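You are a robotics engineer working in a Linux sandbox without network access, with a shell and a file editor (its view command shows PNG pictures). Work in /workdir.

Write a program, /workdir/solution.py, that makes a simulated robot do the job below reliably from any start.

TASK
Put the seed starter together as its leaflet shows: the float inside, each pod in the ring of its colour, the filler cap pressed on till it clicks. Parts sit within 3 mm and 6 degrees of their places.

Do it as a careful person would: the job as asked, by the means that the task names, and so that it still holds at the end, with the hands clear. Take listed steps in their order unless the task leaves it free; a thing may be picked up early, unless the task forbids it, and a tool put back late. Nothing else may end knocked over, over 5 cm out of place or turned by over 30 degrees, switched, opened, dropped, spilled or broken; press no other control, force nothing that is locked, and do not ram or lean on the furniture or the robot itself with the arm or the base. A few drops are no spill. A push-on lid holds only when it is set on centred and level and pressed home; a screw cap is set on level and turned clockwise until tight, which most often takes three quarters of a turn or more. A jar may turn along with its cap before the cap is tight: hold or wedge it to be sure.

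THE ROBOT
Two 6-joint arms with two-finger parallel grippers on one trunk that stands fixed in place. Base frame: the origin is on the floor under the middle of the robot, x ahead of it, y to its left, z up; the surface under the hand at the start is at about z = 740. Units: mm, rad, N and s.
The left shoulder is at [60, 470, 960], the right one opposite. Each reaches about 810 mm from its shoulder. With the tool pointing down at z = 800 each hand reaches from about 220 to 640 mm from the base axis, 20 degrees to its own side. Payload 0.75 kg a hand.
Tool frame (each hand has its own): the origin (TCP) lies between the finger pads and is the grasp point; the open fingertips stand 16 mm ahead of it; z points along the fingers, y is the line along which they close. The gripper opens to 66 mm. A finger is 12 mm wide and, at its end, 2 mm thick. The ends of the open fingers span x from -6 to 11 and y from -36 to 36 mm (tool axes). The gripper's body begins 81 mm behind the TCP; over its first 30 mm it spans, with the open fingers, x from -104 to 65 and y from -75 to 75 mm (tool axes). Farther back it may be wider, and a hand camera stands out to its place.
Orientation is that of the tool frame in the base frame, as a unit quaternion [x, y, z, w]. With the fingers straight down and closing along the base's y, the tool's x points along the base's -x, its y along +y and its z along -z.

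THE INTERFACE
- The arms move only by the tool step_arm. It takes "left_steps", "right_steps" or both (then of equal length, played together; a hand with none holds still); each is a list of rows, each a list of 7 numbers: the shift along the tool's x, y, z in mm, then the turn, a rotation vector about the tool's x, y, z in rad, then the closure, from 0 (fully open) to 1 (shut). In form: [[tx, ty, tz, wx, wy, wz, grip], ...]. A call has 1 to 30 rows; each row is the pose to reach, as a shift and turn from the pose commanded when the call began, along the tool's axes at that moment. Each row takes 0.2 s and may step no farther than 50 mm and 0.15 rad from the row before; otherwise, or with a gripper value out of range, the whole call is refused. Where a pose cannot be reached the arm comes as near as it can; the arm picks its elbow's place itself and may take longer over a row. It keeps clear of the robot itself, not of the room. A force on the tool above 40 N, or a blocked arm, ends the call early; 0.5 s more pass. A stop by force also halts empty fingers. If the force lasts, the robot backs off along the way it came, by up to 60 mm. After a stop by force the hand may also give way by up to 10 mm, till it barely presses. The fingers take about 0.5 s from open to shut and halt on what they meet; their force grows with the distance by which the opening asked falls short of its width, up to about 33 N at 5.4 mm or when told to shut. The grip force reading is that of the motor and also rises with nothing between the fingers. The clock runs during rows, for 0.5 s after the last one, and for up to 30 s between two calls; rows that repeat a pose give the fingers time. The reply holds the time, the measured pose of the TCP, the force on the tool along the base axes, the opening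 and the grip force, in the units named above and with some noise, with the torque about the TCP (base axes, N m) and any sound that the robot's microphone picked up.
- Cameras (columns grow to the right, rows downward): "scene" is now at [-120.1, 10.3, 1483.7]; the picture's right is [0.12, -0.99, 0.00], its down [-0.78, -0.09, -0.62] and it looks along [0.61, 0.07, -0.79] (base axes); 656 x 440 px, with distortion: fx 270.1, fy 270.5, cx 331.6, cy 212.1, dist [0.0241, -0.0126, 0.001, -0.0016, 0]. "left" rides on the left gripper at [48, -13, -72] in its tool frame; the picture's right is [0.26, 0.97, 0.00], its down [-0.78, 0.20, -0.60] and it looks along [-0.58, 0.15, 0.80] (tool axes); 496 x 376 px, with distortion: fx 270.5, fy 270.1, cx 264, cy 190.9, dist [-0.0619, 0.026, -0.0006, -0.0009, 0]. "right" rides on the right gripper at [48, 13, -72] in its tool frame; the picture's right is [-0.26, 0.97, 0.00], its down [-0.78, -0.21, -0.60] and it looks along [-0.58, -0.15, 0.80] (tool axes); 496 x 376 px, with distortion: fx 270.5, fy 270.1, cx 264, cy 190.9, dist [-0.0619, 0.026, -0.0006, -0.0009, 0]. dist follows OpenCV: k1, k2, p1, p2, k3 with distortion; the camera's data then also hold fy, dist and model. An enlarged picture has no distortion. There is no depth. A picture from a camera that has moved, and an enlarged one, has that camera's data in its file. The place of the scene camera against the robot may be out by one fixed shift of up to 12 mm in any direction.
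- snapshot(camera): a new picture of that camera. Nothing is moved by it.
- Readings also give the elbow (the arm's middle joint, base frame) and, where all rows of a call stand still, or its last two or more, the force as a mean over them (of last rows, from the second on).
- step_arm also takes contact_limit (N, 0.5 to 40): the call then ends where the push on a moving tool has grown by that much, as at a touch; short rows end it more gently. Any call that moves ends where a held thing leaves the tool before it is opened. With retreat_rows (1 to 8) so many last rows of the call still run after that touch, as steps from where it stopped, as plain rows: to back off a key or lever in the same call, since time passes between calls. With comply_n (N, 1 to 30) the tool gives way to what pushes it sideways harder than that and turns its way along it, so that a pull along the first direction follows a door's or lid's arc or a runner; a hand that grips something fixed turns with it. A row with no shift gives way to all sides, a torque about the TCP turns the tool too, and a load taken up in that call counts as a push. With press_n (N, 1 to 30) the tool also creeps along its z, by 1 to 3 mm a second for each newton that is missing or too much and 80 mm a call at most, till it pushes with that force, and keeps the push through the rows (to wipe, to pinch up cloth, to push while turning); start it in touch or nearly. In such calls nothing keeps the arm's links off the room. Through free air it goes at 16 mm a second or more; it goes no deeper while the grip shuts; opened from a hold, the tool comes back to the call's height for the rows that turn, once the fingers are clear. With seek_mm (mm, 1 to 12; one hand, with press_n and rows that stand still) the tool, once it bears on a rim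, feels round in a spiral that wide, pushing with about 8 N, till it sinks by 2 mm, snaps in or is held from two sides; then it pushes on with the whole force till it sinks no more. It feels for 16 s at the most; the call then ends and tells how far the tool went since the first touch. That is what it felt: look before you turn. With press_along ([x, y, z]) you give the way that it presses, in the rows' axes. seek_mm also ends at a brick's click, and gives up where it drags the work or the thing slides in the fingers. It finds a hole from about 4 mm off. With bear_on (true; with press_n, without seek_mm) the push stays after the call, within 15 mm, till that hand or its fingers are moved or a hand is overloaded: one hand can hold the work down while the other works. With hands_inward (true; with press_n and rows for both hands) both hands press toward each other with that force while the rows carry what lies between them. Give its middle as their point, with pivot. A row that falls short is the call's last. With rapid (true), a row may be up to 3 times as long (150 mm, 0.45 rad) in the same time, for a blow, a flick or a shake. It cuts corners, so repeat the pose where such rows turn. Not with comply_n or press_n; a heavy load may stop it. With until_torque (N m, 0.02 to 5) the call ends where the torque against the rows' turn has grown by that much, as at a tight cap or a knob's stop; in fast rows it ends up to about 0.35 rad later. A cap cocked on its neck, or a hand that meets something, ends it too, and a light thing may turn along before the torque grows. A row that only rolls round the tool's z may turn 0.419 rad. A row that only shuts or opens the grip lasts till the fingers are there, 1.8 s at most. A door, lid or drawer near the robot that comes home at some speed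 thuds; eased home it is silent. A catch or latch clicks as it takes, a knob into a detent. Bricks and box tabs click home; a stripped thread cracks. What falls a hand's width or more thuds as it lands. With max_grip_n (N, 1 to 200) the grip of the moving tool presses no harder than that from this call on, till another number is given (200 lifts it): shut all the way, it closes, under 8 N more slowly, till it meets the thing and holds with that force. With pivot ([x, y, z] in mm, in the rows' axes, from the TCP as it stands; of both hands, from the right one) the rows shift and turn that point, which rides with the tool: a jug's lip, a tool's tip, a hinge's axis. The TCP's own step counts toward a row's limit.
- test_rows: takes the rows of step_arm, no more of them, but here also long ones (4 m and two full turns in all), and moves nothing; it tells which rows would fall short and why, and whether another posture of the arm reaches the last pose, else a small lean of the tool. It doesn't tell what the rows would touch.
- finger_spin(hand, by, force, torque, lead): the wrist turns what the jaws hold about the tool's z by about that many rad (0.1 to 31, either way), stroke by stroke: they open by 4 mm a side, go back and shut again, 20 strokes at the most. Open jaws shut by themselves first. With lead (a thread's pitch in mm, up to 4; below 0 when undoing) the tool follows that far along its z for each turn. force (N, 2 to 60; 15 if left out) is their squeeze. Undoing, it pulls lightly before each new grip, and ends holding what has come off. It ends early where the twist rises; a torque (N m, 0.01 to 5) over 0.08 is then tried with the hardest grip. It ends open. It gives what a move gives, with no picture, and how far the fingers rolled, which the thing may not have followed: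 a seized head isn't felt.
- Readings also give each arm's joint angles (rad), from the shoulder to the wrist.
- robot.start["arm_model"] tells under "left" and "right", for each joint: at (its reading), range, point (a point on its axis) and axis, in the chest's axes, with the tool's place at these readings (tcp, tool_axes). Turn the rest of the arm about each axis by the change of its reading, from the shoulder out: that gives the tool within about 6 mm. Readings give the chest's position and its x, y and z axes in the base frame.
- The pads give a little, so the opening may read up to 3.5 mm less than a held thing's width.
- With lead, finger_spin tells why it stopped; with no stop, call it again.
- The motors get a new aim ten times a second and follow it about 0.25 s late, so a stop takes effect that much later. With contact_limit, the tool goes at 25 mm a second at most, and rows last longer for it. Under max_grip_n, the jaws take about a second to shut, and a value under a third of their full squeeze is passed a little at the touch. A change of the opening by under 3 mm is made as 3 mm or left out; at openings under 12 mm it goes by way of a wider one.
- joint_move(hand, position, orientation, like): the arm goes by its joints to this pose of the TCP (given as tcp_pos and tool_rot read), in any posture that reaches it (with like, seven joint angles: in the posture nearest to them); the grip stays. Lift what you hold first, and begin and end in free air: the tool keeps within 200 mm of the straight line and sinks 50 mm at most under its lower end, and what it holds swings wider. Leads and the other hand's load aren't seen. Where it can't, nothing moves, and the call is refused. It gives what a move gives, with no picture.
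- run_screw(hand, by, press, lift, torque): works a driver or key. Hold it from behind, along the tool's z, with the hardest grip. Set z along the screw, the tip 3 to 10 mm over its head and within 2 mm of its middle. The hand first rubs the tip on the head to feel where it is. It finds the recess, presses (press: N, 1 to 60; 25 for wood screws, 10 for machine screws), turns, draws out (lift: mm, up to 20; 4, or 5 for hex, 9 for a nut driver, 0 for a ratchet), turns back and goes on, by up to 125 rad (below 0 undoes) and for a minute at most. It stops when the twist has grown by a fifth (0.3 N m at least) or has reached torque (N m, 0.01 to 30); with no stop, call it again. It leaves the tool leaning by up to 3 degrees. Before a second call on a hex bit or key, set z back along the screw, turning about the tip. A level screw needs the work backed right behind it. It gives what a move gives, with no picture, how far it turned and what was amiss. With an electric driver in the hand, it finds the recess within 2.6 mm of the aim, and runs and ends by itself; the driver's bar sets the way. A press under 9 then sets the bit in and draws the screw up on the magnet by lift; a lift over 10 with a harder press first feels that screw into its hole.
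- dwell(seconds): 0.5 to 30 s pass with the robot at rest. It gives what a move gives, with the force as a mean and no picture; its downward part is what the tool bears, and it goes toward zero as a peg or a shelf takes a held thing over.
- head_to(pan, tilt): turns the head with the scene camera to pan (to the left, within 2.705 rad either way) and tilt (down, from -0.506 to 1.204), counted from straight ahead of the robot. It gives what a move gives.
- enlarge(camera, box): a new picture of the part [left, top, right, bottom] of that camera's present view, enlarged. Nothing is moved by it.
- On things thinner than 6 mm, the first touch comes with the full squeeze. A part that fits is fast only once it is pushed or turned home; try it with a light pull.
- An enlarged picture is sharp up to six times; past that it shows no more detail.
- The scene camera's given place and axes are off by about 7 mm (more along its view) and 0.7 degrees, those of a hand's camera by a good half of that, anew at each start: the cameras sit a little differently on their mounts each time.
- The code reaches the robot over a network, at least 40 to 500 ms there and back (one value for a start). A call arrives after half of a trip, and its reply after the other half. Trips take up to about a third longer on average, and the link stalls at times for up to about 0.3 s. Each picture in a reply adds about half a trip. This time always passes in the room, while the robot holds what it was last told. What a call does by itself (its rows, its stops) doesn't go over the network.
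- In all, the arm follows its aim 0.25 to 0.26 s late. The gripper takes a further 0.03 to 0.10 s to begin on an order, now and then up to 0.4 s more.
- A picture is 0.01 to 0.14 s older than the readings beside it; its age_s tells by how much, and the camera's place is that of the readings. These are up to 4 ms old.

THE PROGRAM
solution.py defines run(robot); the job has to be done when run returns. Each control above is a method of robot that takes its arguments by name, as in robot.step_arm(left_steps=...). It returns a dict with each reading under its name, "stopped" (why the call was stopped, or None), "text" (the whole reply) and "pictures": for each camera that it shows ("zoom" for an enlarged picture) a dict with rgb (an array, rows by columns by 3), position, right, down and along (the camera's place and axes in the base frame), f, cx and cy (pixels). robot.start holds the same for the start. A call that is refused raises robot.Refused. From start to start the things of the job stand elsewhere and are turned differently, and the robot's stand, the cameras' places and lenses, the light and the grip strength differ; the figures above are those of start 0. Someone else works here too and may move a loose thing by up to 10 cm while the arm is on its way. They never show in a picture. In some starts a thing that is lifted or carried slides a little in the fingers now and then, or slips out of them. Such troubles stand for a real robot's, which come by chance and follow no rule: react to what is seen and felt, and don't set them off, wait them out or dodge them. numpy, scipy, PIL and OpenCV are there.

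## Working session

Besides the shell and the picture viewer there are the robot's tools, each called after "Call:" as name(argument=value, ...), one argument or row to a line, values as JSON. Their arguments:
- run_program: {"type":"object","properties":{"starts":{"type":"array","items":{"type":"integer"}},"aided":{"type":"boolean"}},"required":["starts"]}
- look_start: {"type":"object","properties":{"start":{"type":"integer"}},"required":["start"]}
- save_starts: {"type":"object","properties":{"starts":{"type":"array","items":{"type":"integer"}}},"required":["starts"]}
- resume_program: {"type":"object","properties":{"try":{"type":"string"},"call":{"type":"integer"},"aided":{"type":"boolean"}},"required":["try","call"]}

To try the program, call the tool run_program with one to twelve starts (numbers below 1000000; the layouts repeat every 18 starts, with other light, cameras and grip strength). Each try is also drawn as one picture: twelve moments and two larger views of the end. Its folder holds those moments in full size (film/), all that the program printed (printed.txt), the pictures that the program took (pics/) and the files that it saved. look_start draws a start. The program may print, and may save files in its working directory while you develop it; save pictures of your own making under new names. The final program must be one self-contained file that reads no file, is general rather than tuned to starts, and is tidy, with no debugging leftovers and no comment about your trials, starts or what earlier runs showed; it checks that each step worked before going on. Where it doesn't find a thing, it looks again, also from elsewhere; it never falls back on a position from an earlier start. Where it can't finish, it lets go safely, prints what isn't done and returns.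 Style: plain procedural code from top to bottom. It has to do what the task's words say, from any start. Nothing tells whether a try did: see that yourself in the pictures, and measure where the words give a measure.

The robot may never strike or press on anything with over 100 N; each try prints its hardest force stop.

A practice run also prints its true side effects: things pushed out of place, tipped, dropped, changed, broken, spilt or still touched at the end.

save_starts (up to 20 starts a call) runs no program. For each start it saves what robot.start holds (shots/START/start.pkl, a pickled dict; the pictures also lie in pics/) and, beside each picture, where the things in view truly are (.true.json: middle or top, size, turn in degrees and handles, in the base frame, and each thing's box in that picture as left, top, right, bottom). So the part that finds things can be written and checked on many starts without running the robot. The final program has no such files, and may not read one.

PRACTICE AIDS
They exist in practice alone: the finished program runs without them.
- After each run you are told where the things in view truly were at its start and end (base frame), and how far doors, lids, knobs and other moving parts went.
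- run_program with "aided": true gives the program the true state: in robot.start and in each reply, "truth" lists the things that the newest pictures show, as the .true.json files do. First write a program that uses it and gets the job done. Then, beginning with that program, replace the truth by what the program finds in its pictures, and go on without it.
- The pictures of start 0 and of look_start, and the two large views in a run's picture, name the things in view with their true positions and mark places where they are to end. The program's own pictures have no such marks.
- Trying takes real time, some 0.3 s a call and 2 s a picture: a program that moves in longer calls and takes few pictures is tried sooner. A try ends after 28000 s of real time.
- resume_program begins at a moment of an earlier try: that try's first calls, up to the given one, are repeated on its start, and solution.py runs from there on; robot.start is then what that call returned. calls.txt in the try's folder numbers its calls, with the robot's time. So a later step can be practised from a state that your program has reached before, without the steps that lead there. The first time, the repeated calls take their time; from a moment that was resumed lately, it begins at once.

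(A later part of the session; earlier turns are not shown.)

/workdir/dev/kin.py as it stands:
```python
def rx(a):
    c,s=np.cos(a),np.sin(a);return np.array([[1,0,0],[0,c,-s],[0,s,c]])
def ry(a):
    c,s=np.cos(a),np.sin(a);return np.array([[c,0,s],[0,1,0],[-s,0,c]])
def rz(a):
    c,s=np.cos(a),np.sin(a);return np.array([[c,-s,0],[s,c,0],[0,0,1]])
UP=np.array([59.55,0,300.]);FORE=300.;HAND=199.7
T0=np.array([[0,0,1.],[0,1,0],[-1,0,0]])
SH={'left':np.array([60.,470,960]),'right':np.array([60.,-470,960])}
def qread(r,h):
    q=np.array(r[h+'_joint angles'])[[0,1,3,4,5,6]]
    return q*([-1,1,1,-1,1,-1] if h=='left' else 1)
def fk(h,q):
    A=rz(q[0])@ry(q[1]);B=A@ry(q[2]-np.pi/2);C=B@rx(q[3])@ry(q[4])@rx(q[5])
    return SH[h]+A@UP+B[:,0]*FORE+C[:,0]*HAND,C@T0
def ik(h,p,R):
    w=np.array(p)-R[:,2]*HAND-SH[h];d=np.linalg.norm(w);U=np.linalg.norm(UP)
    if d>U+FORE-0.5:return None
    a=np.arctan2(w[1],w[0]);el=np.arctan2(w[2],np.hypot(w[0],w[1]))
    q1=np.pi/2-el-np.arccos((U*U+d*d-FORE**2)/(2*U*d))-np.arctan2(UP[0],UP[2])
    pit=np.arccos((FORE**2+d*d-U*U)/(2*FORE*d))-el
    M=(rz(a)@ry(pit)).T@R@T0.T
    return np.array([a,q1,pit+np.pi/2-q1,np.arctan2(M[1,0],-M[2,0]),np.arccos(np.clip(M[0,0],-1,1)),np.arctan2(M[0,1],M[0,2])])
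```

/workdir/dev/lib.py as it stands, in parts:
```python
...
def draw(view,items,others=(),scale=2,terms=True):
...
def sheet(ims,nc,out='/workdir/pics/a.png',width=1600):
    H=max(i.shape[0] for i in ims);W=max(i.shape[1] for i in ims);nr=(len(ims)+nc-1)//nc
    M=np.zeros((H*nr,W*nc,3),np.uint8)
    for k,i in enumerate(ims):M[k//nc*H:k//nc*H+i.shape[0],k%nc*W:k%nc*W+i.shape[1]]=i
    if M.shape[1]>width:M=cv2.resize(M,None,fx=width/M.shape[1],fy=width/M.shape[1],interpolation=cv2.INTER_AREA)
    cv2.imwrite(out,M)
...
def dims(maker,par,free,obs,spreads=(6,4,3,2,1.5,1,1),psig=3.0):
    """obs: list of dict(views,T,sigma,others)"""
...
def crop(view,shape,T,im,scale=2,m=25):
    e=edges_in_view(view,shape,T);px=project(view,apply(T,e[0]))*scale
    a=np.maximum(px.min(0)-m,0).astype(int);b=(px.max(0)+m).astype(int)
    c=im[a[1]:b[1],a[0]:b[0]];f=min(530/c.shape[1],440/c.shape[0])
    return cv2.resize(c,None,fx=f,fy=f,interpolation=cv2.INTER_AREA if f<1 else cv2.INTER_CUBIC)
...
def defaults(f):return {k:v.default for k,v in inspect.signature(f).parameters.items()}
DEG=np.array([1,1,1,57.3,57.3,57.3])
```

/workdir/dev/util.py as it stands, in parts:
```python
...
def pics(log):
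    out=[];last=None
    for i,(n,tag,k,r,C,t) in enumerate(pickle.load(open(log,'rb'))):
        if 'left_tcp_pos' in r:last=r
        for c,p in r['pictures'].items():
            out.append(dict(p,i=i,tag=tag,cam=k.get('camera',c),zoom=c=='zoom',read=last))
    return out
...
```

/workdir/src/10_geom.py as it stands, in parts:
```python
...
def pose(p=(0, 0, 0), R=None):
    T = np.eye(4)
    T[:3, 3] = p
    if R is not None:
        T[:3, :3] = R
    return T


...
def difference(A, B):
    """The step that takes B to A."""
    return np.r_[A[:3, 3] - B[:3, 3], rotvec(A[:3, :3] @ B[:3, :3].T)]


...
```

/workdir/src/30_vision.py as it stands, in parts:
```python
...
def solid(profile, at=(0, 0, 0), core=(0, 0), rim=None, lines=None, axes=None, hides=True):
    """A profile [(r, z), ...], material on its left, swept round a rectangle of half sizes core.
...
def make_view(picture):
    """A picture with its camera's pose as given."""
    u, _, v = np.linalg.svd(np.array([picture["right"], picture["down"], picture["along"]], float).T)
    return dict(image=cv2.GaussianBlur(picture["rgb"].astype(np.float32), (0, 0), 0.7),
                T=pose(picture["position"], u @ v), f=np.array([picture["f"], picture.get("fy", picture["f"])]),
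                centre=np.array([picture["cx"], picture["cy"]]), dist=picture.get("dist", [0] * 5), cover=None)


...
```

View /workdir/pics/a.png

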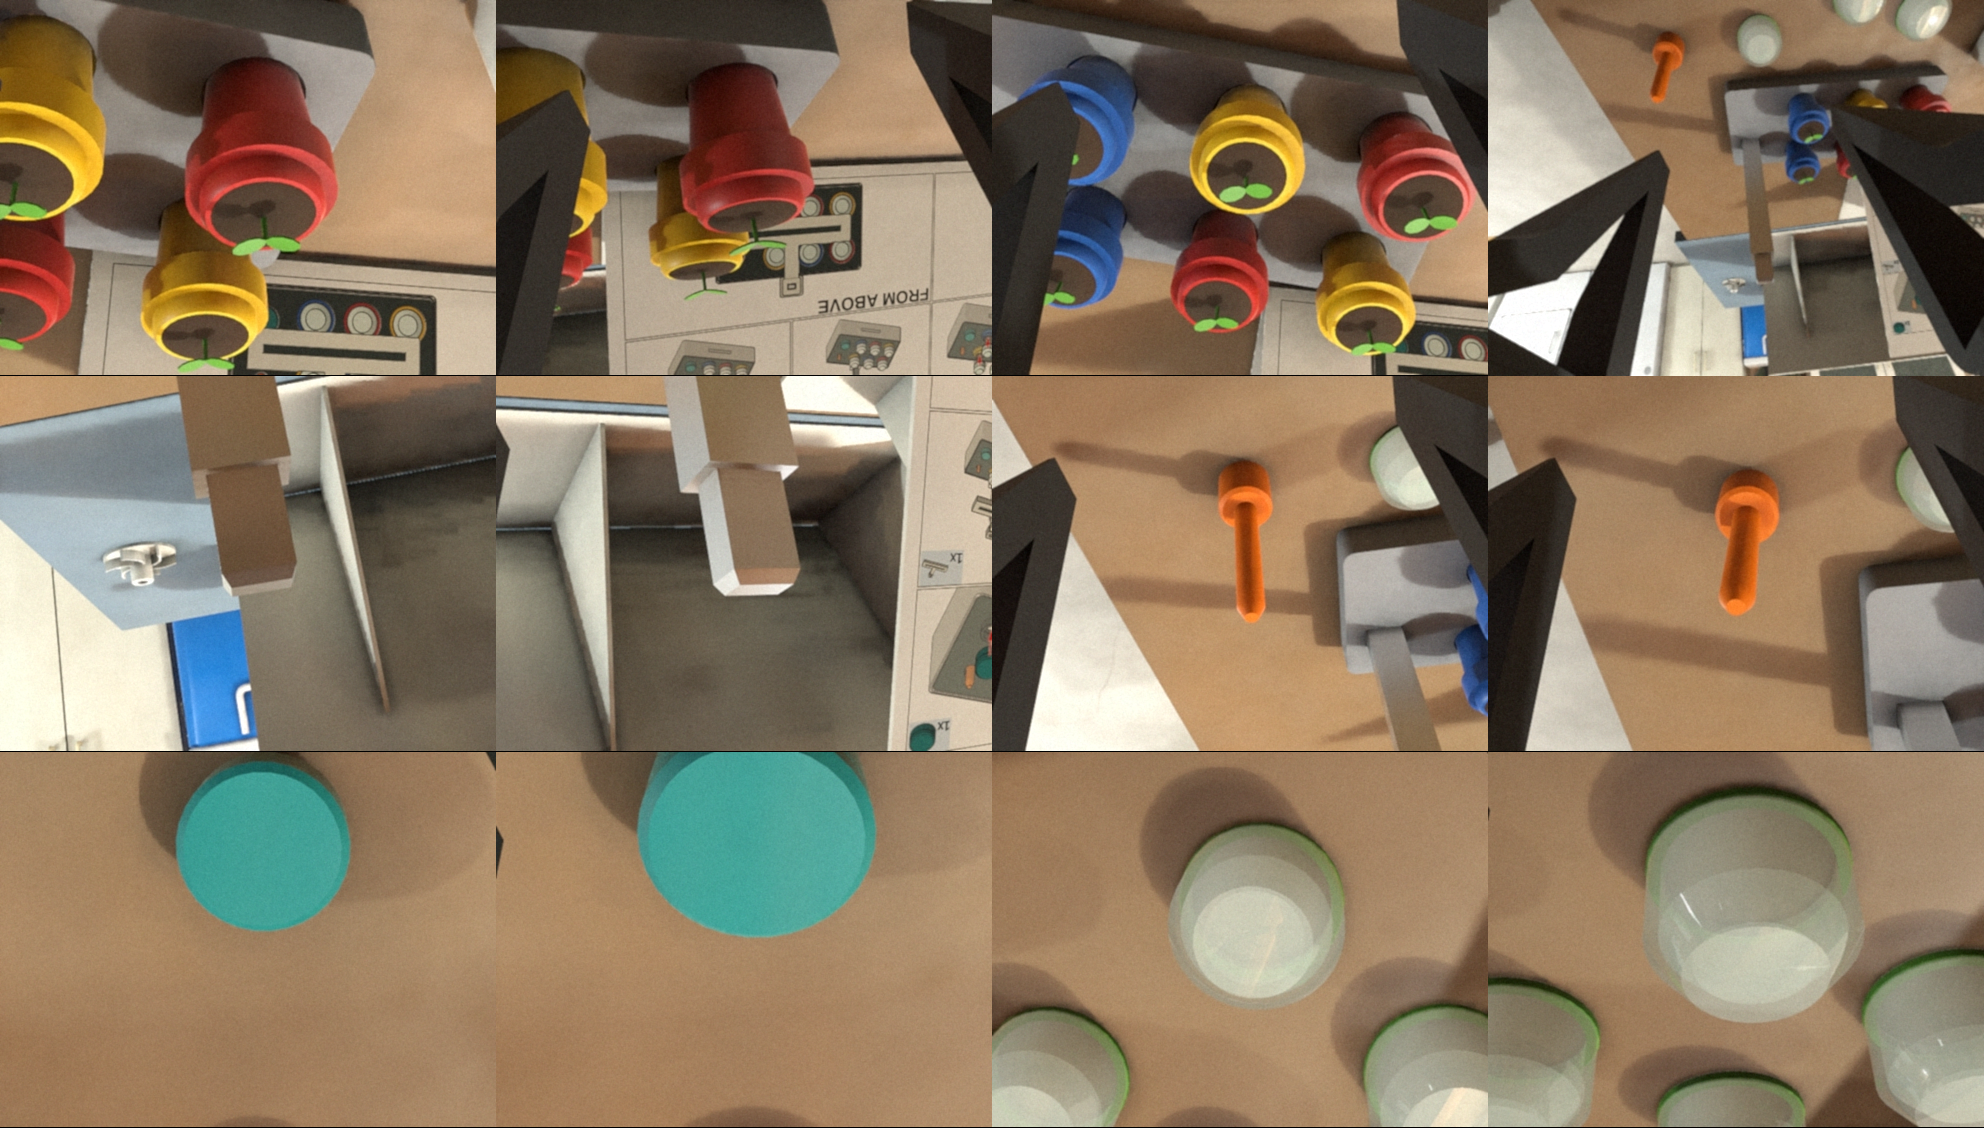

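```bash
cd /workdir; cat > /tmp/t.py <<'E'
exec(open('/workdir/dev/lib.py').read())
P=pics('runs/004_start0/log.pkl');Q=pics('runs/007_start0/log.pkl')
def pod(c='red',r0=14,r1=18.5,z1=45,z2=58.5,rs=18,z3=65,ch=1.7,so=14.7,rf=22):
    return [solid([(0,0),(r0,0),(r1,z1),(rf,z1),(rf,z2),(rs,z2),(rs,z3-ch),(rs-ch,z3),(so,z3),(0,z3)],rim=c,lines={8:(c,1),4:('any',1)})]
def tray(hx=60,hy=130,h=25,cr=8,b=1):
    return [solid([(0,0),(cr,0),(cr,h-b),(cr-b,h),(0,h)],core=(hx-cr,hy-cr),rim='any',lines={3:('light',-1)})]
def post(tx=5,ty=8,zs=184,ch=2.5,ci=1.5):
    return [solid([(0,0),(0.3,0),(0.3,zs),(0,zs)],core=(7.7,10.7),rim='any'),solid([(0,zs),(ci,zs),(ci,206-ch),(0.05,206),(0,206)],core=(tx-ci,ty-ci),rim='any')]
pods=[('red',604,-171),('yellow',599,-238),('blue',594,-306),('yellow',672,-176),('red',667,-244),('blue',662,-311)]
Tt=pose((633,-241,740),rz(np.radians(-4)))
def group(hx=60,hy=130,h=25,cr=8,b=1,ty0=-29,tx0=0,px=19,py=-132,pitch=68,tx=5,ty=8,zs=184,pch=2.5,**k):
    out=[]
    for j,(c,x,y) in enumerate(pods):
        s=pod(c,**k)[0];s['frame']=pose(((j//3-0.5)*pitch,(1-j%3)*pitch,7));out.append(s)
    s=tray(hx,hy,h,cr,b)[0];s['frame']=pose((tx0,ty0,0));out.append(s)
    for s in post(tx,ty,zs,pch):s['frame']=pose((px,py,4));out.append(s)
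    return out
par={**defaults(group),**{k:v for k,v in defaults(pod).items() if k!='c'}};par.pop('k')
obs=[]
for vs in [[P[7]],[Q[3],Q[4]],[Q[5],Q[6]],[Q[7],Q[8]],[Q[9]],[P[37]],[P[39]],[P[41]],[P[43]]]:
    vs=[make_view(p) for p in vs]
    r=fit(vs,group(**par),Tt,[8,8,8,2,2,2],search=30,spreads=(12,8,5,3,2,1.5,1))
    print(r['share'],difference(r['T'],Tt)*DEG)
    obs.append(dict(views=vs,T=r['T'],sigma=[8,8,8,2,2,2]))
par=dims(group,par,[k for k in par if k not in('pitch','b','pch')],obs,spreads=(8,6,4,3,2,1.5,1,1))
for o in obs:print(difference(o['T'],Tt)*DEG)
sheet([draw(o['views'][-1],[(group(**par),o['T'])]) for o in [obs[0],obs[1],obs[3],obs[4]]],2,width=1800)
E
time python3 /tmp/t.py; grep -h -i -A3 "lamp\b" runs/00*/printed.txt | head
```

```text
0.601996660232544 [-5.24  0.42 -0.59  0.03  0.48 -0.37]
0.4731745719909668 [-1.09  5.47 -4.69  0.52  0.83  2.25]
0.4008524417877197 [-1.51  2.26 -1.61 -1.11  0.34  1.49]
0.5237690806388855 [-3.01  4.17 -5.9   0.47  0.45  2.26]
0.5356679558753967 [-5.41  3.36 -9.03 -0.37  0.04  1.67]
0.6277410387992859 [-4.63  7.29 -6.59  1.01  0.69  2.35]
0.6005468964576721 [-0.93  6.42 -7.58 -0.01  0.08  1.91]
0.6963695883750916 [-3.97  7.46 -6.62  0.97  1.47  2.55]
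0.5812411308288574 [-2.13  6.51 -6.19  0.27  0.12  2.13]
6039/8424 hx=60.81(0.10) hy=130.56(0.14) h=26.03(0.21) cr=10.54(0.32) ty0=-27.05(0.11) tx0=-0.07(0.21) px=19.45(0.49) py=-131.80(0.24) tx=5.16(0.66) ty=8.40(0.31) zs=182.78(0.59) r0=14.10(2.91) r1=18.43(0.70) z1=48.32(0.35) z2=61.29(0.27) rs=17.82(0.20) z3=68.35(0.27) ch=1.31(0.27) so=14.81(0.04) rf=22.00(0.04)
[-6.41  0.59 -1.88 -0.23  0.09 -0.43]
[ 1.46  4.83 -8.3  -0.41  0.25  2.02]
[ 4.68  2.72 -6.12 -1.05 -0.22  1.64]
[-3.24  3.95 -8.88  0.27  0.61  2.21]
[ -5.45   2.6  -11.24  -0.55   0.35   2.06]
[-4.12  6.36 -9.22  0.42  0.41  2.41]
[-0.76  5.58 -9.61 -0.36 -0.13  2.2 ]
[ -2.57   5.93 -10.26   0.13   0.88   2.21]
[-2.11  5.61 -8.23 -0.15 -0.2   2.16]
{'stopped': None, 'text': 'clock: 0.0\nleft_tcp_pos: [338.4, 98.9, 973.1]\nleft_tool_rot: [0.002, 1.0, 0.007, -0.005]\nleft_contact_force: [-0.8, -0.3, -0.3]\nleft_moment: [-0.02, -0.03, 0.01]\nleft_finger_gap: 66.0\nleft_gripper_force: 0.1\nleft_joint angles: [0.927, 0.394, 0.0, 1.316, 0.0, 1.45, 0.923]\nleft_elbow: [162.1, 334.0, 1214.0]\nright_tcp_pos: [355.7, -216.7, 1058.2]\nright_tool_rot: [-0.002, 1.0, -0.004, -0.006]\nright_contact_force: [0.3, 0.1, -1.2]\nright_moment: [0.0, 0.0, 0.0]\nright_finger_gap: 66.0\nright_gripper_force: 0.1\nright_joint angles: [0.707, 0.112, 0.0, 1.438, 0.002, 1.607, 0.703]\nright_elbow: [130.1, -410.2, 1250.9]\nchest position: [-0.1, -0.0, 960.1]\nchest axes: [[1.0, -0.0002, 0.0], [0.0002, 1.0, 0.0], [0.0, 0.0, 1.0]]\nhead pan, tilt: [0.119, 0.908]', 'clock': 0.0, 'left_tcp_pos': [338.4, 98.9, 973.1], 'left_tool_rot': [0.002, 1.0, 0.007, -0.005], 'left_contact_force': [-0.8, -0.3, -0.3], 'left_moment': [-0.02, -0.03, 0.01], 'left_finger_gap': 66.0, 'left_gripper_force': 0.1, 'left_joint angles': [0.927, 0.394, 0.0, 1.316, 0.0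, 1.45, 0.923], 'left_elbow': [162.1, 334.0, 1214.0], 'right_tcp_pos': [355.7, -216.7, 1058.2], 'right_tool_rot': [-0.002, 1.0, -0.004, -0.006], 'right_contact_force': [0.3, 0.1, -1.2], 'right_moment': [0.0, 0.0, 0.0], 'right_finger_gap': 66.0, 'right_gripper_force': 0.1, 'right_joint angles': [0.707, 0.112, 0.0, 1.438, 0.002, 1.607, 0.703], 'right_elbow': [130.1, -410.2, 1250.9], 'chest position': [-0.1, -0.0, 960.1], 'chest axes': [[1.0, -0.0002, 0.0], [0.0002, 1.0, 0.0], [0.0, 0.0, 1.0]], 'head pan, tilt': [0.119, 0.908], 'truth': [{'name': 'seed starter tank', 'centre': [515.0, 39.0, 782.0], 'size': [290.0, 208.0, 85.0], 'yaw': -92.0, 'tilt': 0, 'foot_top_z': [740.0, 825.0]}, {'name': 'level float', 'centre': [514.0, -439.0, 790.0], 'size': [28.0, 28.0, 100.0], 'yaw': -103.0, 'tilt': 0, 'foot_top_z': [740.0, 840.0]}, {'name': 'grow deck', 'centre': [448.0, 371.0, 754.0], 'size': [280.0, 160.0, 28.0], 'yaw': -72.0, 'tilt': 0, 'foot_top_z': [740.0, 768.0]}, {'name': 'red seed pod', 'centre': [667.0, -244.0, 785.0], 'size': [44.0, 44.0, 77.0], 'yaw': -94.0, 'tilt': 0, 'foot_top_z': [747.0, 824.0]}, {'name': 'pod dome', 'centre': [453.0, -148.0, 755.0], 'size': [43.0, 43.0, 31.0], 'yaw': -92.0, 'tilt': 0, 'foot_top_z': [740.0, 771.0]}, {'name': 'blue seed pod', 'centre': [594.0, -306.0, 785.0], 'size': [44.0, 44.0, 77.0], 'yaw': -94.0, 'tilt': 0, 'foot_top_z': [747.0, 824.0]}, {'name': 'pod dome', 'centre': [423.0, -213.0, 755.0], 'size': [43.0, 43.0, 31.0], 'yaw': -98.0, 'tilt': 0, 'foot_top_z': [740.0, 771.0]}, {'name': 'yellow seed pod', 'centre': [672.0, -176.0, 785.0], 'size': [44.0, 44.0, 77.0], 'yaw': -94.0, 'tilt': 0, 'foot_top_z': [747.0, 824.0]}, {'name': 'pod dome', 'centre': [452.0, -328.0, 755.0], 'size': [43.0, 43.0, 31.0], 'yaw': -94.0, 'tilt': 0, 'foot_top_z':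 [740.0, 771.0]}, {'name': 'yellow seed pod', 'centre': [599.0, -238.0, 785.0], 'size': [44.0, 44.0, 77.0], 'yaw': -94.0, 'tilt': 0, 'foot_top_z': [747.0, 824.0]}, {'name': 'pod dome', 'centre': [518.0, -185.0, 755.0], 'size': [43.0, 43.0, 31.0], 'yaw': -90.0, 'tilt': 0, 'foot_top_z': [740.0, 771.0]}, {'name': 'red seed pod', 'centre': [604.0, -171.0, 785.0], 'size': [44.0, 44.0, 77.0], 'yaw': -94.0, 'tilt': 0, 'foot_top_z': [747.0, 824.0]}, {'name': 'pod dome', 'centre': [495.0, -252.0, 755.0], 'size': [43.0, 43.0, 31.0], 'yaw': -86.0, 'tilt': 0, 'foot_top_z': [740.0, 771.0]}, {'name': 'blue seed pod', 'centre': [662.0, -311.0, 785.0], 'size': [44.0, 44.0, 77.0], 'yaw': -94.0, 'tilt': 0, 'foot_top_z': [747.0, 824.0]}, {'name': 'pod dome', 'centre': [520.0, -348.0, 755.0], 'size': [43.0, 43.0, 31.0], 'yaw': -89.0, 'tilt': 0, 'foot_top_z': [740.0, 771.0]}, {'name': 'lamp post', 'centre': [643.0, -374.0, 847.0], 'size': [22.0, 16.0, 206.0], 'yaw': -94.0, 'tilt': 0, 'foot_top_z': [744.0, 950.0]}], 'arm_model': {'left': {'at': [0.92747, 0.3941, 0.0, 1.31545, -0.00017, 1.45002, 0.92258], 'range': [[-3.05433, 3.05433], [-1.81514, 1.22173], [0.0, 0.0], [0.03491, 3.10669], [-3.05433, 3.05433], [-1.8326, 2.19911], [-3.05433, 3.05433]], 'point': [[60.0, 470.0, -48.0], [60.0, 470.0, 0.0], [60.0, 470.0, 0.0], [162.1, 333.8, 254.1], [280.9, 175.4, 226.5], [340.3, 96.1, 212.7], [339.2, 97.6, 107.9]], 'axis': [[0.0, 0.0, -1.0], [0.8001, 0.5998, 0.0], [0.0, 0.0, 0.0], [0.8001, 0.5998, 0.0], [-0.5941, 0.7925, 0.1382], [0.8002, 0.5998, 0.0002], [0.0106, -0.0144, 0.9998]], 'slides': [False, False, False, False, False, False, False], 'tcp': [338.2, 99.0, 13.0], 'tool_axes': [[-0.9999, 0.004, 0.0098], [0.0042, 0.9999, 0.0143], [-0.0098, 0.0144, -0.9998]]}, 'right': {'at': [0.70721, 0.1117, 0.0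, 1.43798, 0.00244, 1.60762, 0.70284], 'range': [[-3.05433, 3.05433], [-1.81514, 1.22173], [0.0, 0.0], [0.03491, 3.10669], [-3.05433, 3.05433], [-1.8326, 2.19911], [-3.05433, 3.05433]], 'point': [[60.0, -470.0, -48.1], [60.0, -470.0, 0.0], [60.0, -470.0, 0.0], [130.4, -409.8, 291.5], [282.4, -279.9, 295.7], [358.4, -215.0, 297.8], [357.0, -215.8, 193.1]], 'axis': [[0.0, 0.0, 1.0], [-0.6497, 0.7602, 0.0], [0.0, 0.0, 0.0], [-0.6497, 0.7602, 0.0], [0.76, 0.6496, 0.0211], [-0.6497, 0.7601, 0.0024], [-0.0135, -0.0084, -0.9999]], 'slides': [False, False, False, False, False, False, False], 'tcp': [355.8, -216.6, 98.1], 'tool_axes': [[-0.9999, -0.0036, 0.0127], [-0.0037, 1.0, -0.0084], [-0.0127, -0.0084, -0.9999]]}}}
4.47 times; it has an f, cx and cy of its own
{'position': array([-120.1,   10.3, 1483.7]), 'right': array([ 0.1179, -0.993 ,  0.    ]), 'down': array([-0.7823, -0.0929, -0.6159]), 'along': array([ 0.6116,  0.0726, -0.7878]), 'f': 1206.2, 'cx': 156.7, 'cy': 631.1, 'age_s': 0.089} (444, 656, 3)
--
lamp [513. 297. 939.] 517
lamp [466. 312. 900.] 399
lamp [542. 233. 922.] 561
lamp [534. 383. 900.] 475
tank [ 394.  101. 1009.] 557
tank [353. 140. 965.] 430
real	1m2.438s
user	1m9.170s
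sys	0m0.231s
```

View /workdir/pics/a.png

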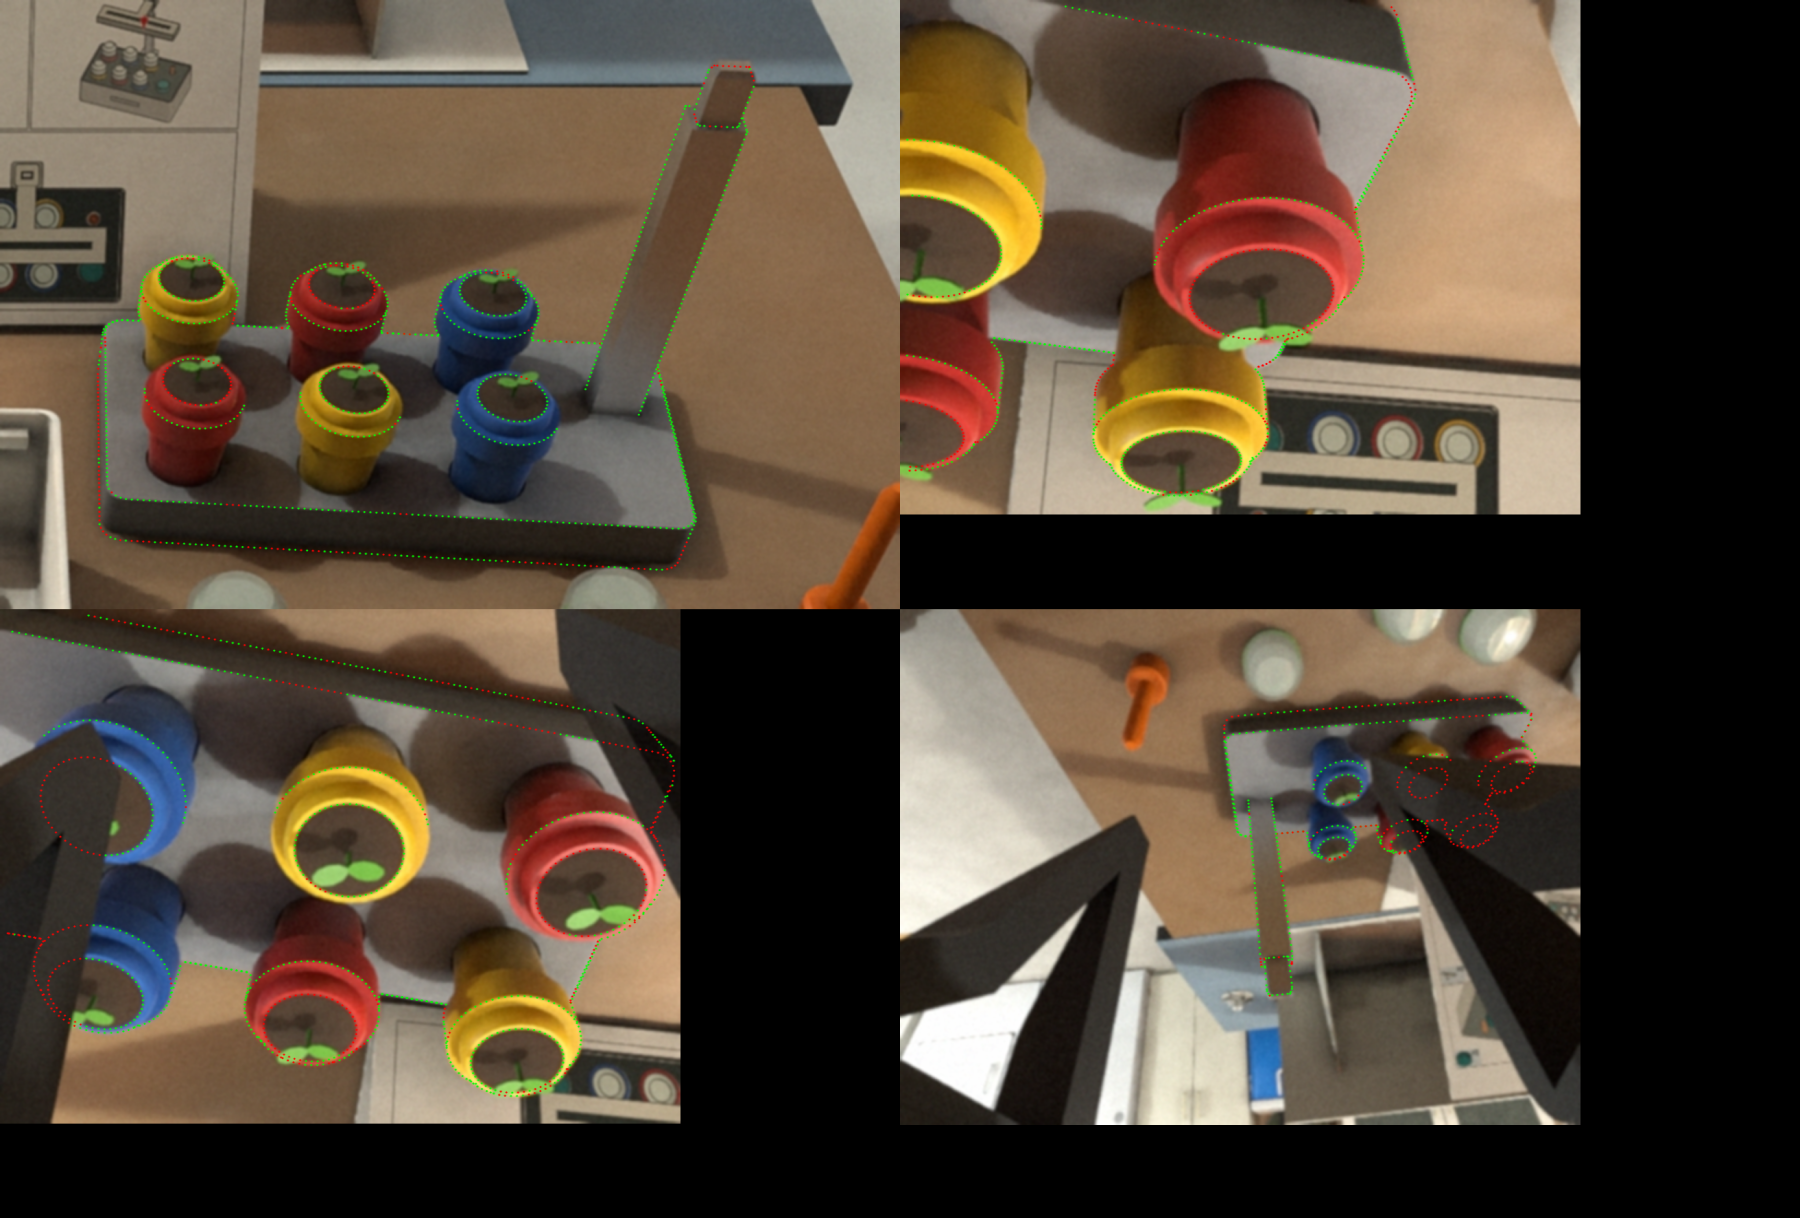

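```bash
cd /workdir; cat > /tmp/t.py <<'E'
exec(open('/workdir/dev/lib.py').read());exec(open('dev/kin.py').read())
L=pickle.load(open('runs/007_start0/log.pkl','rb'))
q0=None;k=0
for n,tag,a,r,C,t in L:
    if tag=='fr':
        q=qread(r,'right');c=ik('right',*C['right'])
        if k%40==0:q0=c-0.004*np.array([1,1,-1,1,1,1]);print(q0)
        if k<40 or k%40>=24:print(np.round((c-q0)[0]*1e3),np.round((q-q0)*1e3,1),np.round(r['right_contact_force'],1),round(r['clock'],1))
        k+=1
print()
pq=None
for n,tag,a,r,C,t in L:
    if n=='step_arm' and tag!='fr':
        h='right' if 'right_steps' in a else 'left'
        q=qread(r,h);c=ik(h,*C[h])
        print(h[0],np.round(c,2),'d',np.sign(c-pq).astype(int) if pq is not None else '', np.round((q-c)*1e3).astype(int));pq=c
E
python3 /tmp/t.py; python3 -c "import matplotlib; print(matplotlib.__version__)"
```

```text
[ 0.85  0.42  1.4  -0.    0.92  0.  ]
4.0 [ 2.8 12.1  8.8  0.   9.5 -0. ] [-4.1 -5.9 -0.5] 12.2
8.0 [ 4.8 15.1  5.8  7.   9.5  2. ] [-4.5 -5.1 -1.2] 13.2
12.0 [ 9.8 15.1  5.8  7.   9.5  7. ] [-4.  -5.9 -1.1] 14.2
16.0 [11.8 19.1  1.8 16.  16.5  7. ] [-4.  -6.6 -2.4] 15.2
20.0 [16.8 26.1 -6.2 23.  23.5 14. ] [-5.6 -6.  -1.5] 16.1
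24.0 [20.8 27.1 -6.2 24.  23.5 16. ] [-3.9 -4.6 -1.2] 17.1
28.0 [ 25.8  33.1 -15.2  31.   30.5  24. ] [-4.3 -6.5 -1.3] 18.2
32.0 [ 30.8  36.1 -15.2  31.   30.5  28. ] [-4.1 -5.3 -0.2] 19.1
28.0 [ 29.8  38.1 -19.2  33.   30.5  24. ] [-4.  -5.6 -1.2] 20.1
24.0 [ 25.8  38.1 -19.2  28.   30.5  21. ] [-1.6 -2.8  0.6] 21.1
20.0 [ 22.8  38.1 -19.2  23.   24.5  19. ] [1.4 1.3 0.6] 22.1
16.0 [ 15.8  38.1 -19.2  23.   24.5  10. ] [ 0.5  0.3 -1.2] 23.1
12.0 [ 11.8  38.1 -19.2  16.   23.5   7. ] [3.8 3.6 1.5] 24.1
8.0 [  9.8  38.1 -10.2  10.   17.5   5. ] [ 6.   7.2 -1.1] 25.1
4.0 [ 4.8 38.1 -1.2  5.   9.5  2. ] [ 7.5  6.9 -0.2] 26.1
0.0 [ 1.8 38.1 -1.2  5.   9.5 -3. ] [ 3.5  5.4 -1.9] 27.1
-4.0 [-4.2 31.1  5.8  0.   0.5 -9. ] [ 6.8  6.9 -0.5] 28.1
-8.0 [ -7.2  27.1   6.8  -3.    0.5 -10. ] [ 5.5  6.2 -0.5] 29.1
-12.0 [ -7.2  26.1  10.8  -9.   -2.5 -10. ] [ 5.6  6.4 -1.2] 30.1
-16.0 [-16.2  22.1  13.8 -14.  -11.5 -19. ] [ 5.1  5.5 -1.7] 31.1
-20.0 [-16.2  19.1  13.8 -21.  -11.5 -23. ] [ 5.9  6.9 -0.8] 32.1
-24.0 [-23.2  15.1  15.8 -21.  -11.5 -26. ] [ 6.4  6.6 -0.4] 33.1
-28.0 [-26.2   8.1  26.8 -26.  -22.5 -31. ] [ 6.5  7.6 -0.7] 34.0
-32.0 [-33.2   6.1  31.8 -26.  -22.5 -38. ] [ 5.9  6.8 -0.8] 35.0
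-32.0 [-33.2   6.1  31.8 -26.  -22.5 -38. ] [ 7.1  7.5 -0.3] 36.0
-32.0 [-33.2   6.1  31.8 -26.  -22.5 -38. ] [6.8 7.4 0. ] 37.0
0.0 [-0.2  8.1  8.8 -3.   2.5 -3. ] [-4.6 -5.7 -1.2] 38.0
0.0 [-0.2  8.1  8.8 -3.   2.5 -3. ] [-4.  -5.3 -1.1] 39.0
0.0 [-0.2  8.1  8.8 -3.   2.5 -3. ] [-4.8 -4.8 -0.8] 40.0
40.0 [ 39.8  46.1 -27.2  33.   44.5  40. ] [-4.3 -5.4 -1.3] 41.0
40.0 [ 39.8  48.1 -27.2  33.   44.5  40. ] [-5.6 -6.1 -1.2] 42.0
40.0 [ 39.8  48.1 -27.2  33.   44.5  40. ] [-5.1 -5.1 -0.9] 43.0
0.0 [-7.2 33.1 -0.2  9.   7.5 -9. ] [ 7.1  8.2 -0.6] 44.0
-40.0 [-45.2  -8.9  40.8 -31.  -30.5 -47. ] [7.1 6.6 0.2] 45.0
-40.0 [-45.2  -8.9  40.8 -31.  -30.5 -47. ] [7.1 7.  0.4] 46.0
0.0 [ -2.2  -1.9  17.8   5.    2.5 -10. ] [-5.2 -6.5 -1.8] 47.0
20.0 [16.8 20.1  3.8 17.  12.5 17. ] [-5.1 -7.3 -1. ] 48.0
-20.0 [-19.2   6.1  33.8 -19.  -16.5 -19. ] [7.6 6.7 0.2] 49.0
10.0 [13.8 12.1 10.8  9.   9.5  9. ] [-6.1 -5.5 -1.6] 50.0
-10.0 [-9.2 12.1 12.8 -5.  -2.5 -9. ] [2.4 2.9 0.1] 51.0
[ 0.41  0.33  1.67 -0.    1.14 -0.  ]
-32.0 [-27.1   0.7  27.9 -30.  -21.2 -28. ] [ 6.7  2.7 -1.2] 78.8
-32.0 [-27.1   0.7  27.9 -30.  -21.2 -28. ] [ 7.7  4.  -0.2] 79.8
0.0 [ 2.9  0.7 16.9 -3.  -6.2 -2. ] [-4.7 -3.1 -0.5] 80.8
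0.0 [ 2.9  2.7 13.9 -2.  -2.2  0. ] [-5.9 -2.7 -0.4] 81.8
0.0 [ 2.9  2.7 13.9 -2.  -2.2  0. ] [-5.4 -2.4 -0.6] 82.8
40.0 [ 37.9  46.7 -30.1  40.   39.8  31. ] [-6.1 -2.8  0.4] 83.8
40.0 [ 37.9  46.7 -30.1  40.   39.8  31. ] [-5.7 -2.9 -1.1] 84.8
40.0 [ 37.9  46.7 -30.1  40.   39.8  31. ] [-5.8 -3.4 -0.8] 85.8
0.0 [ 0.9 30.7 -4.1  2.   7.8  2. ] [ 7.4  3.2 -1. ] 86.8
-40.0 [-44.1  -9.3  41.9 -38.  -32.2 -40. ] [ 7.8  3.4 -0.3] 87.8
-40.0 [-44.1  -9.3  41.9 -38.  -32.2 -40. ] [ 7.2  2.8 -0.3] 88.8
0.0 [-1.1 -1.3 23.9 -5.  -9.2 -2. ] [-5.7 -3.4 -0.6] 89.8
20.0 [14.9 19.7  4.9 19.   9.8 12. ] [-6.5 -2.6 -1.2] 90.8
-20.0 [-22.1   4.7  21.9 -14.  -11.2 -23. ] [ 7.5  2.2 -1.3] 91.7
10.0 [10.9 11.7  1.9  9.  16.8  7. ] [-5.9 -2.5 -0.8] 92.7
-10.0 [-4.1 11.7 14.9 -7.  -4.2 -9. ] [ 6.2  3.8 -1.6] 93.7

l [ 0.27 -0.09  1.61 -0.    1.62 -0.03] d  [ 0 22  0  0 -7  0]
r [ 0.85  0.42  1.4  -0.    0.92  0.  ] d [ 1  1 -1 -1 -1  1] [ 0  8 13  0 10 -2]
r [ 0.41  0.33  1.67 -0.    1.14 -0.  ] d [-1 -1  1  1  1 -1] [-1 24 10  0 -4 -3]
r [0.51 0.34 1.47 0.   1.33 0.01] d [ 1  1 -1  1  1  1] [-1  5 17 -2  0  2]
r [ 0.55  0.48  1.46 -0.01  1.    0.05] d [ 1  1 -1 -1 -1  1] [2 7 8 1 8 5]
r [ 0.53  0.53  1.72 -0.05  0.34  0.07] d [-1  1  1 -1 -1  1] [ 5  4  2  5  3 -4]
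r [0.44 0.76 0.91 0.   1.56 0.03] d [-1  1 -1  1  1 -1] [ 5  1 22 -3 -9  2]
r [ 0.25  0.05  1.8  -0.03  0.99  0.1 ] d [-1 -1  1 -1 -1  1] [ 3 22  6  0  4 -2]
r [ 0.19  0.21  1.74 -0.03  0.59  0.05] d [-1  1 -1 -1 -1 -1] [ 1  6 11  2  9 -1]
r [-0.03  0.29  1.63  0.52  0.81 -0.97] d [-1  1 -1  1  1 -1] [  6   1  20 -11  -8  10]
r [ 0.19  0.47  1.14 -0.01  1.33  0.03] d [ 1  1 -1 -1  1  1] [-4  0 25  3 -6 -3]
r [ 0.14  0.01  2.06 -0.01  0.97  0.08] d [-1 -1  1 -1 -1  1] [ 2 20  0  0  4  4]
r [0.11 0.39 1.58 0.01 1.36 0.04] d [-1  1 -1  1  1 -1] [ 6 -1 21 -3 -5  1]
r [0.43 0.2  2.09 0.02 1.15 0.04] d [ 1 -1  1  1 -1  1] [-9 26 -3 -2 -3 -8]
r [0.41 0.21 2.3  0.   0.68 0.03] d [-1  1  1 -1 -1 -1] [ 2 19  0  0  2  0]
r [0.65 0.52 1.54 0.01 1.38 0.03] d [ 1  1 -1  1  1  1] [-2  4 13 -1 -2  2]
r [ 0.65  0.35  2.05 -0.01  0.6   0.04] d [-1 -1  1 -1 -1  1] [ 2 25 -2  1 11 -4]
r [0.78 1.07 0.42 0.06 1.74 0.58] d [ 1  1 -1  1  1  1] [  0 -11  53  -3 -28  -7]
r [ 0.41  0.24  1.46 -0.    1.44 -0.09] d [-1 -1  1 -1 -1 -1] [ 1 25 10  0  0  0]
l [-0.31  0.86  0.92  0.    1.26 -0.03] d [-1  1 -1  1 -1  1] [-3  4 27 -1 -5 -2]
l [-0.42  0.93  0.93  0.23  1.07 -0.83] d [-1  1  1  1 -1 -1] [ 2  9  8 -7  6  3]
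l [-0.41  0.27  1.58  0.    1.29 -0.01] d [ 1 -1  1 -1  1  1] [-1 28  3  2 -2 -3]
l [-0.91  0.48  1.6  -0.26  1.72 -0.35] d [-1  1  1 -1  1 -1] [ 5  9  4  5 -4  7]Traceback (most recent call last):
  File "<string>", line 1, in <module>
    import matplotlib; print(matplotlib.__version__)
    ^^^^^^^^^^^^^^^^^
ModuleNotFoundError: No module named 'matplotlib'
```

```bash
cd /workdir; cat > /tmp/t.py <<'E'
exec(open('/workdir/dev/lib.py').read())
P=pics('runs/004_start0/log.pkl');Q=pics('runs/007_start0/log.pkl')
def dome(r=21.5,rw=21.1,zs=19.5,rt=14,h=30.5,ri=18.5,zi=19,rti=12.5,hi=28,zr=2):
    return [solid([(0,0),(r,0),(r,zr),(0,zr)],rim='green',hides=False),
      solid([(rw,zr+3),(rw,zs),(rt,h),(0,h)],rim='pale',hides=False),
      solid([(ri,zi-6),(ri,zi),(rti,hi),(0,hi)],rim='pale',lines={2:('light',-1)},hides=False)]
def flo(r=14,h=26,rs=5.9,zt=94,rt=2.9,b=1):
    return [solid([(0,0),(r-b,0),(r,b),(r,h-0.5),(r-0.5,h),(rs,h),(rs,zt),(rt,100),(0,100)],rim='orange')]
def cap(r=20,h=15,b=2):
    return [solid([(0,0),(r,0),(r,h-b),(r-b,h),(0,h)],rim='teal',lines={2:('light',-1)})]
ims=[]
def job(mk,lst,free,sp=(8,6,4,3,2,1.5,1,1)):
    par=defaults(mk);obs=[]
    for vs,p,sc in lst:
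        vs=[make_view(x) for x in vs];T=pose(p)
        sg=[8,8,0.3,.3,.3,.01] if sc else [8,8,6,.7,.7,.01]
        if not sc:T=pose(np.array(p)+(-2,4,-4),rot(np.radians((0.3,0.4,0))))
        r=fit(vs,mk(**par),T,sg,search=20,spreads=(12,8,5,3,2,1.5,1));print(round(r['share'],2),difference(r['T'],T)*DEG)
        obs.append(dict(views=vs,T=r['T'],sigma=sg,prior=T))
    par=dims(mk,par,free,obs,spreads=sp)
    for o in obs[:1]+obs[-2:]:
        v=o['views'][-1];ims.append(crop(v,mk(**par),o['T'],draw(v,[(mk(**par),o['T'])],scale=3),3))
job(dome,[([P[8]],(x-6,y,739.5),1) for x,y in[(423,-213),(452,-328),(495,-252),(520,-348),(453,-148),(518,-185)]]+[([Q[25]],(423,-213,740),0),([Q[27]],(423,-213,740),0)],['rw','zs','rt','h','ri','zi','rti','hi'],sp=(4,3,2,1.5,1,1))
job(flo,[([P[8]],(508,-439,739.5),1),([Q[17]],(514,-439,740),0),([Q[19]],(514,-439,740),0)],['h','rs','zt','rt','b'])
job(cap,[([P[8]],(340,-352,739.5),1),([Q[20],Q[21]],(343,-352,740),0),([Q[22],Q[23]],(343,-352,740),0)],['r','h','b'])
sheet(ims,3)
E
time python3 /tmp/t.py
```

```text
0.4 [ 2.12  0.53  0.02  0.01 -0.    0.  ]
0.36 [ 2.77 -0.02  0.02  0.01 -0.   -0.  ]
0.37 [ 2.06  0.18  0.02  0.02 -0.    0.  ]
0.36 [ 2.66 -0.73  0.01  0.02  0.01 -0.  ]
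0.35 [ 2.61 -0.14  0.01 -0.    0.01 -0.  ]
0.41 [ 2.45  0.03  0.02  0.01  0.02 -0.  ]
0.33 [-3.85 -2.3   3.93  0.11  0.11 -0.  ]
0.2 [-1.12 -2.22  3.12 -0.09  0.13 -0.  ]
1614/2084 rw=21.48(0.08) zs=18.77(0.25) rt=13.82(0.40) h=28.08(0.43) ri=18.51(0.13) zi=17.63(0.44) rti=13.95(0.06) hi=27.98(0.21)
0.95 [ 1.24 -0.73 -0.01 -0.41  0.05  0.  ]
0.98 [ 1.03 -0.93 -1.62 -0.71 -0.24  0.  ]
0.99 [-0.99 -1.32 -0.99  0.01 -0.11 -0.  ]
378/387 h=26.52(1.03) rs=5.98(0.08) zt=94.16(1.06) rt=3.08(0.63) b=1.79(1.18)
0.6 [-3.58 -0.5  -0.   -0.01  0.    0.  ]
0.38 [-0.92 -3.44 -7.71  0.21  0.35  0.  ]
0.58 [-1.95 -2.91  1.15 -0.13  0.02  0.  ]
698/870 r=21.40(0.45) h=8.71(2.14) b=8.29(2.14)
real	0m5.292s
user	0m5.466s
sys	0m0.324s
```

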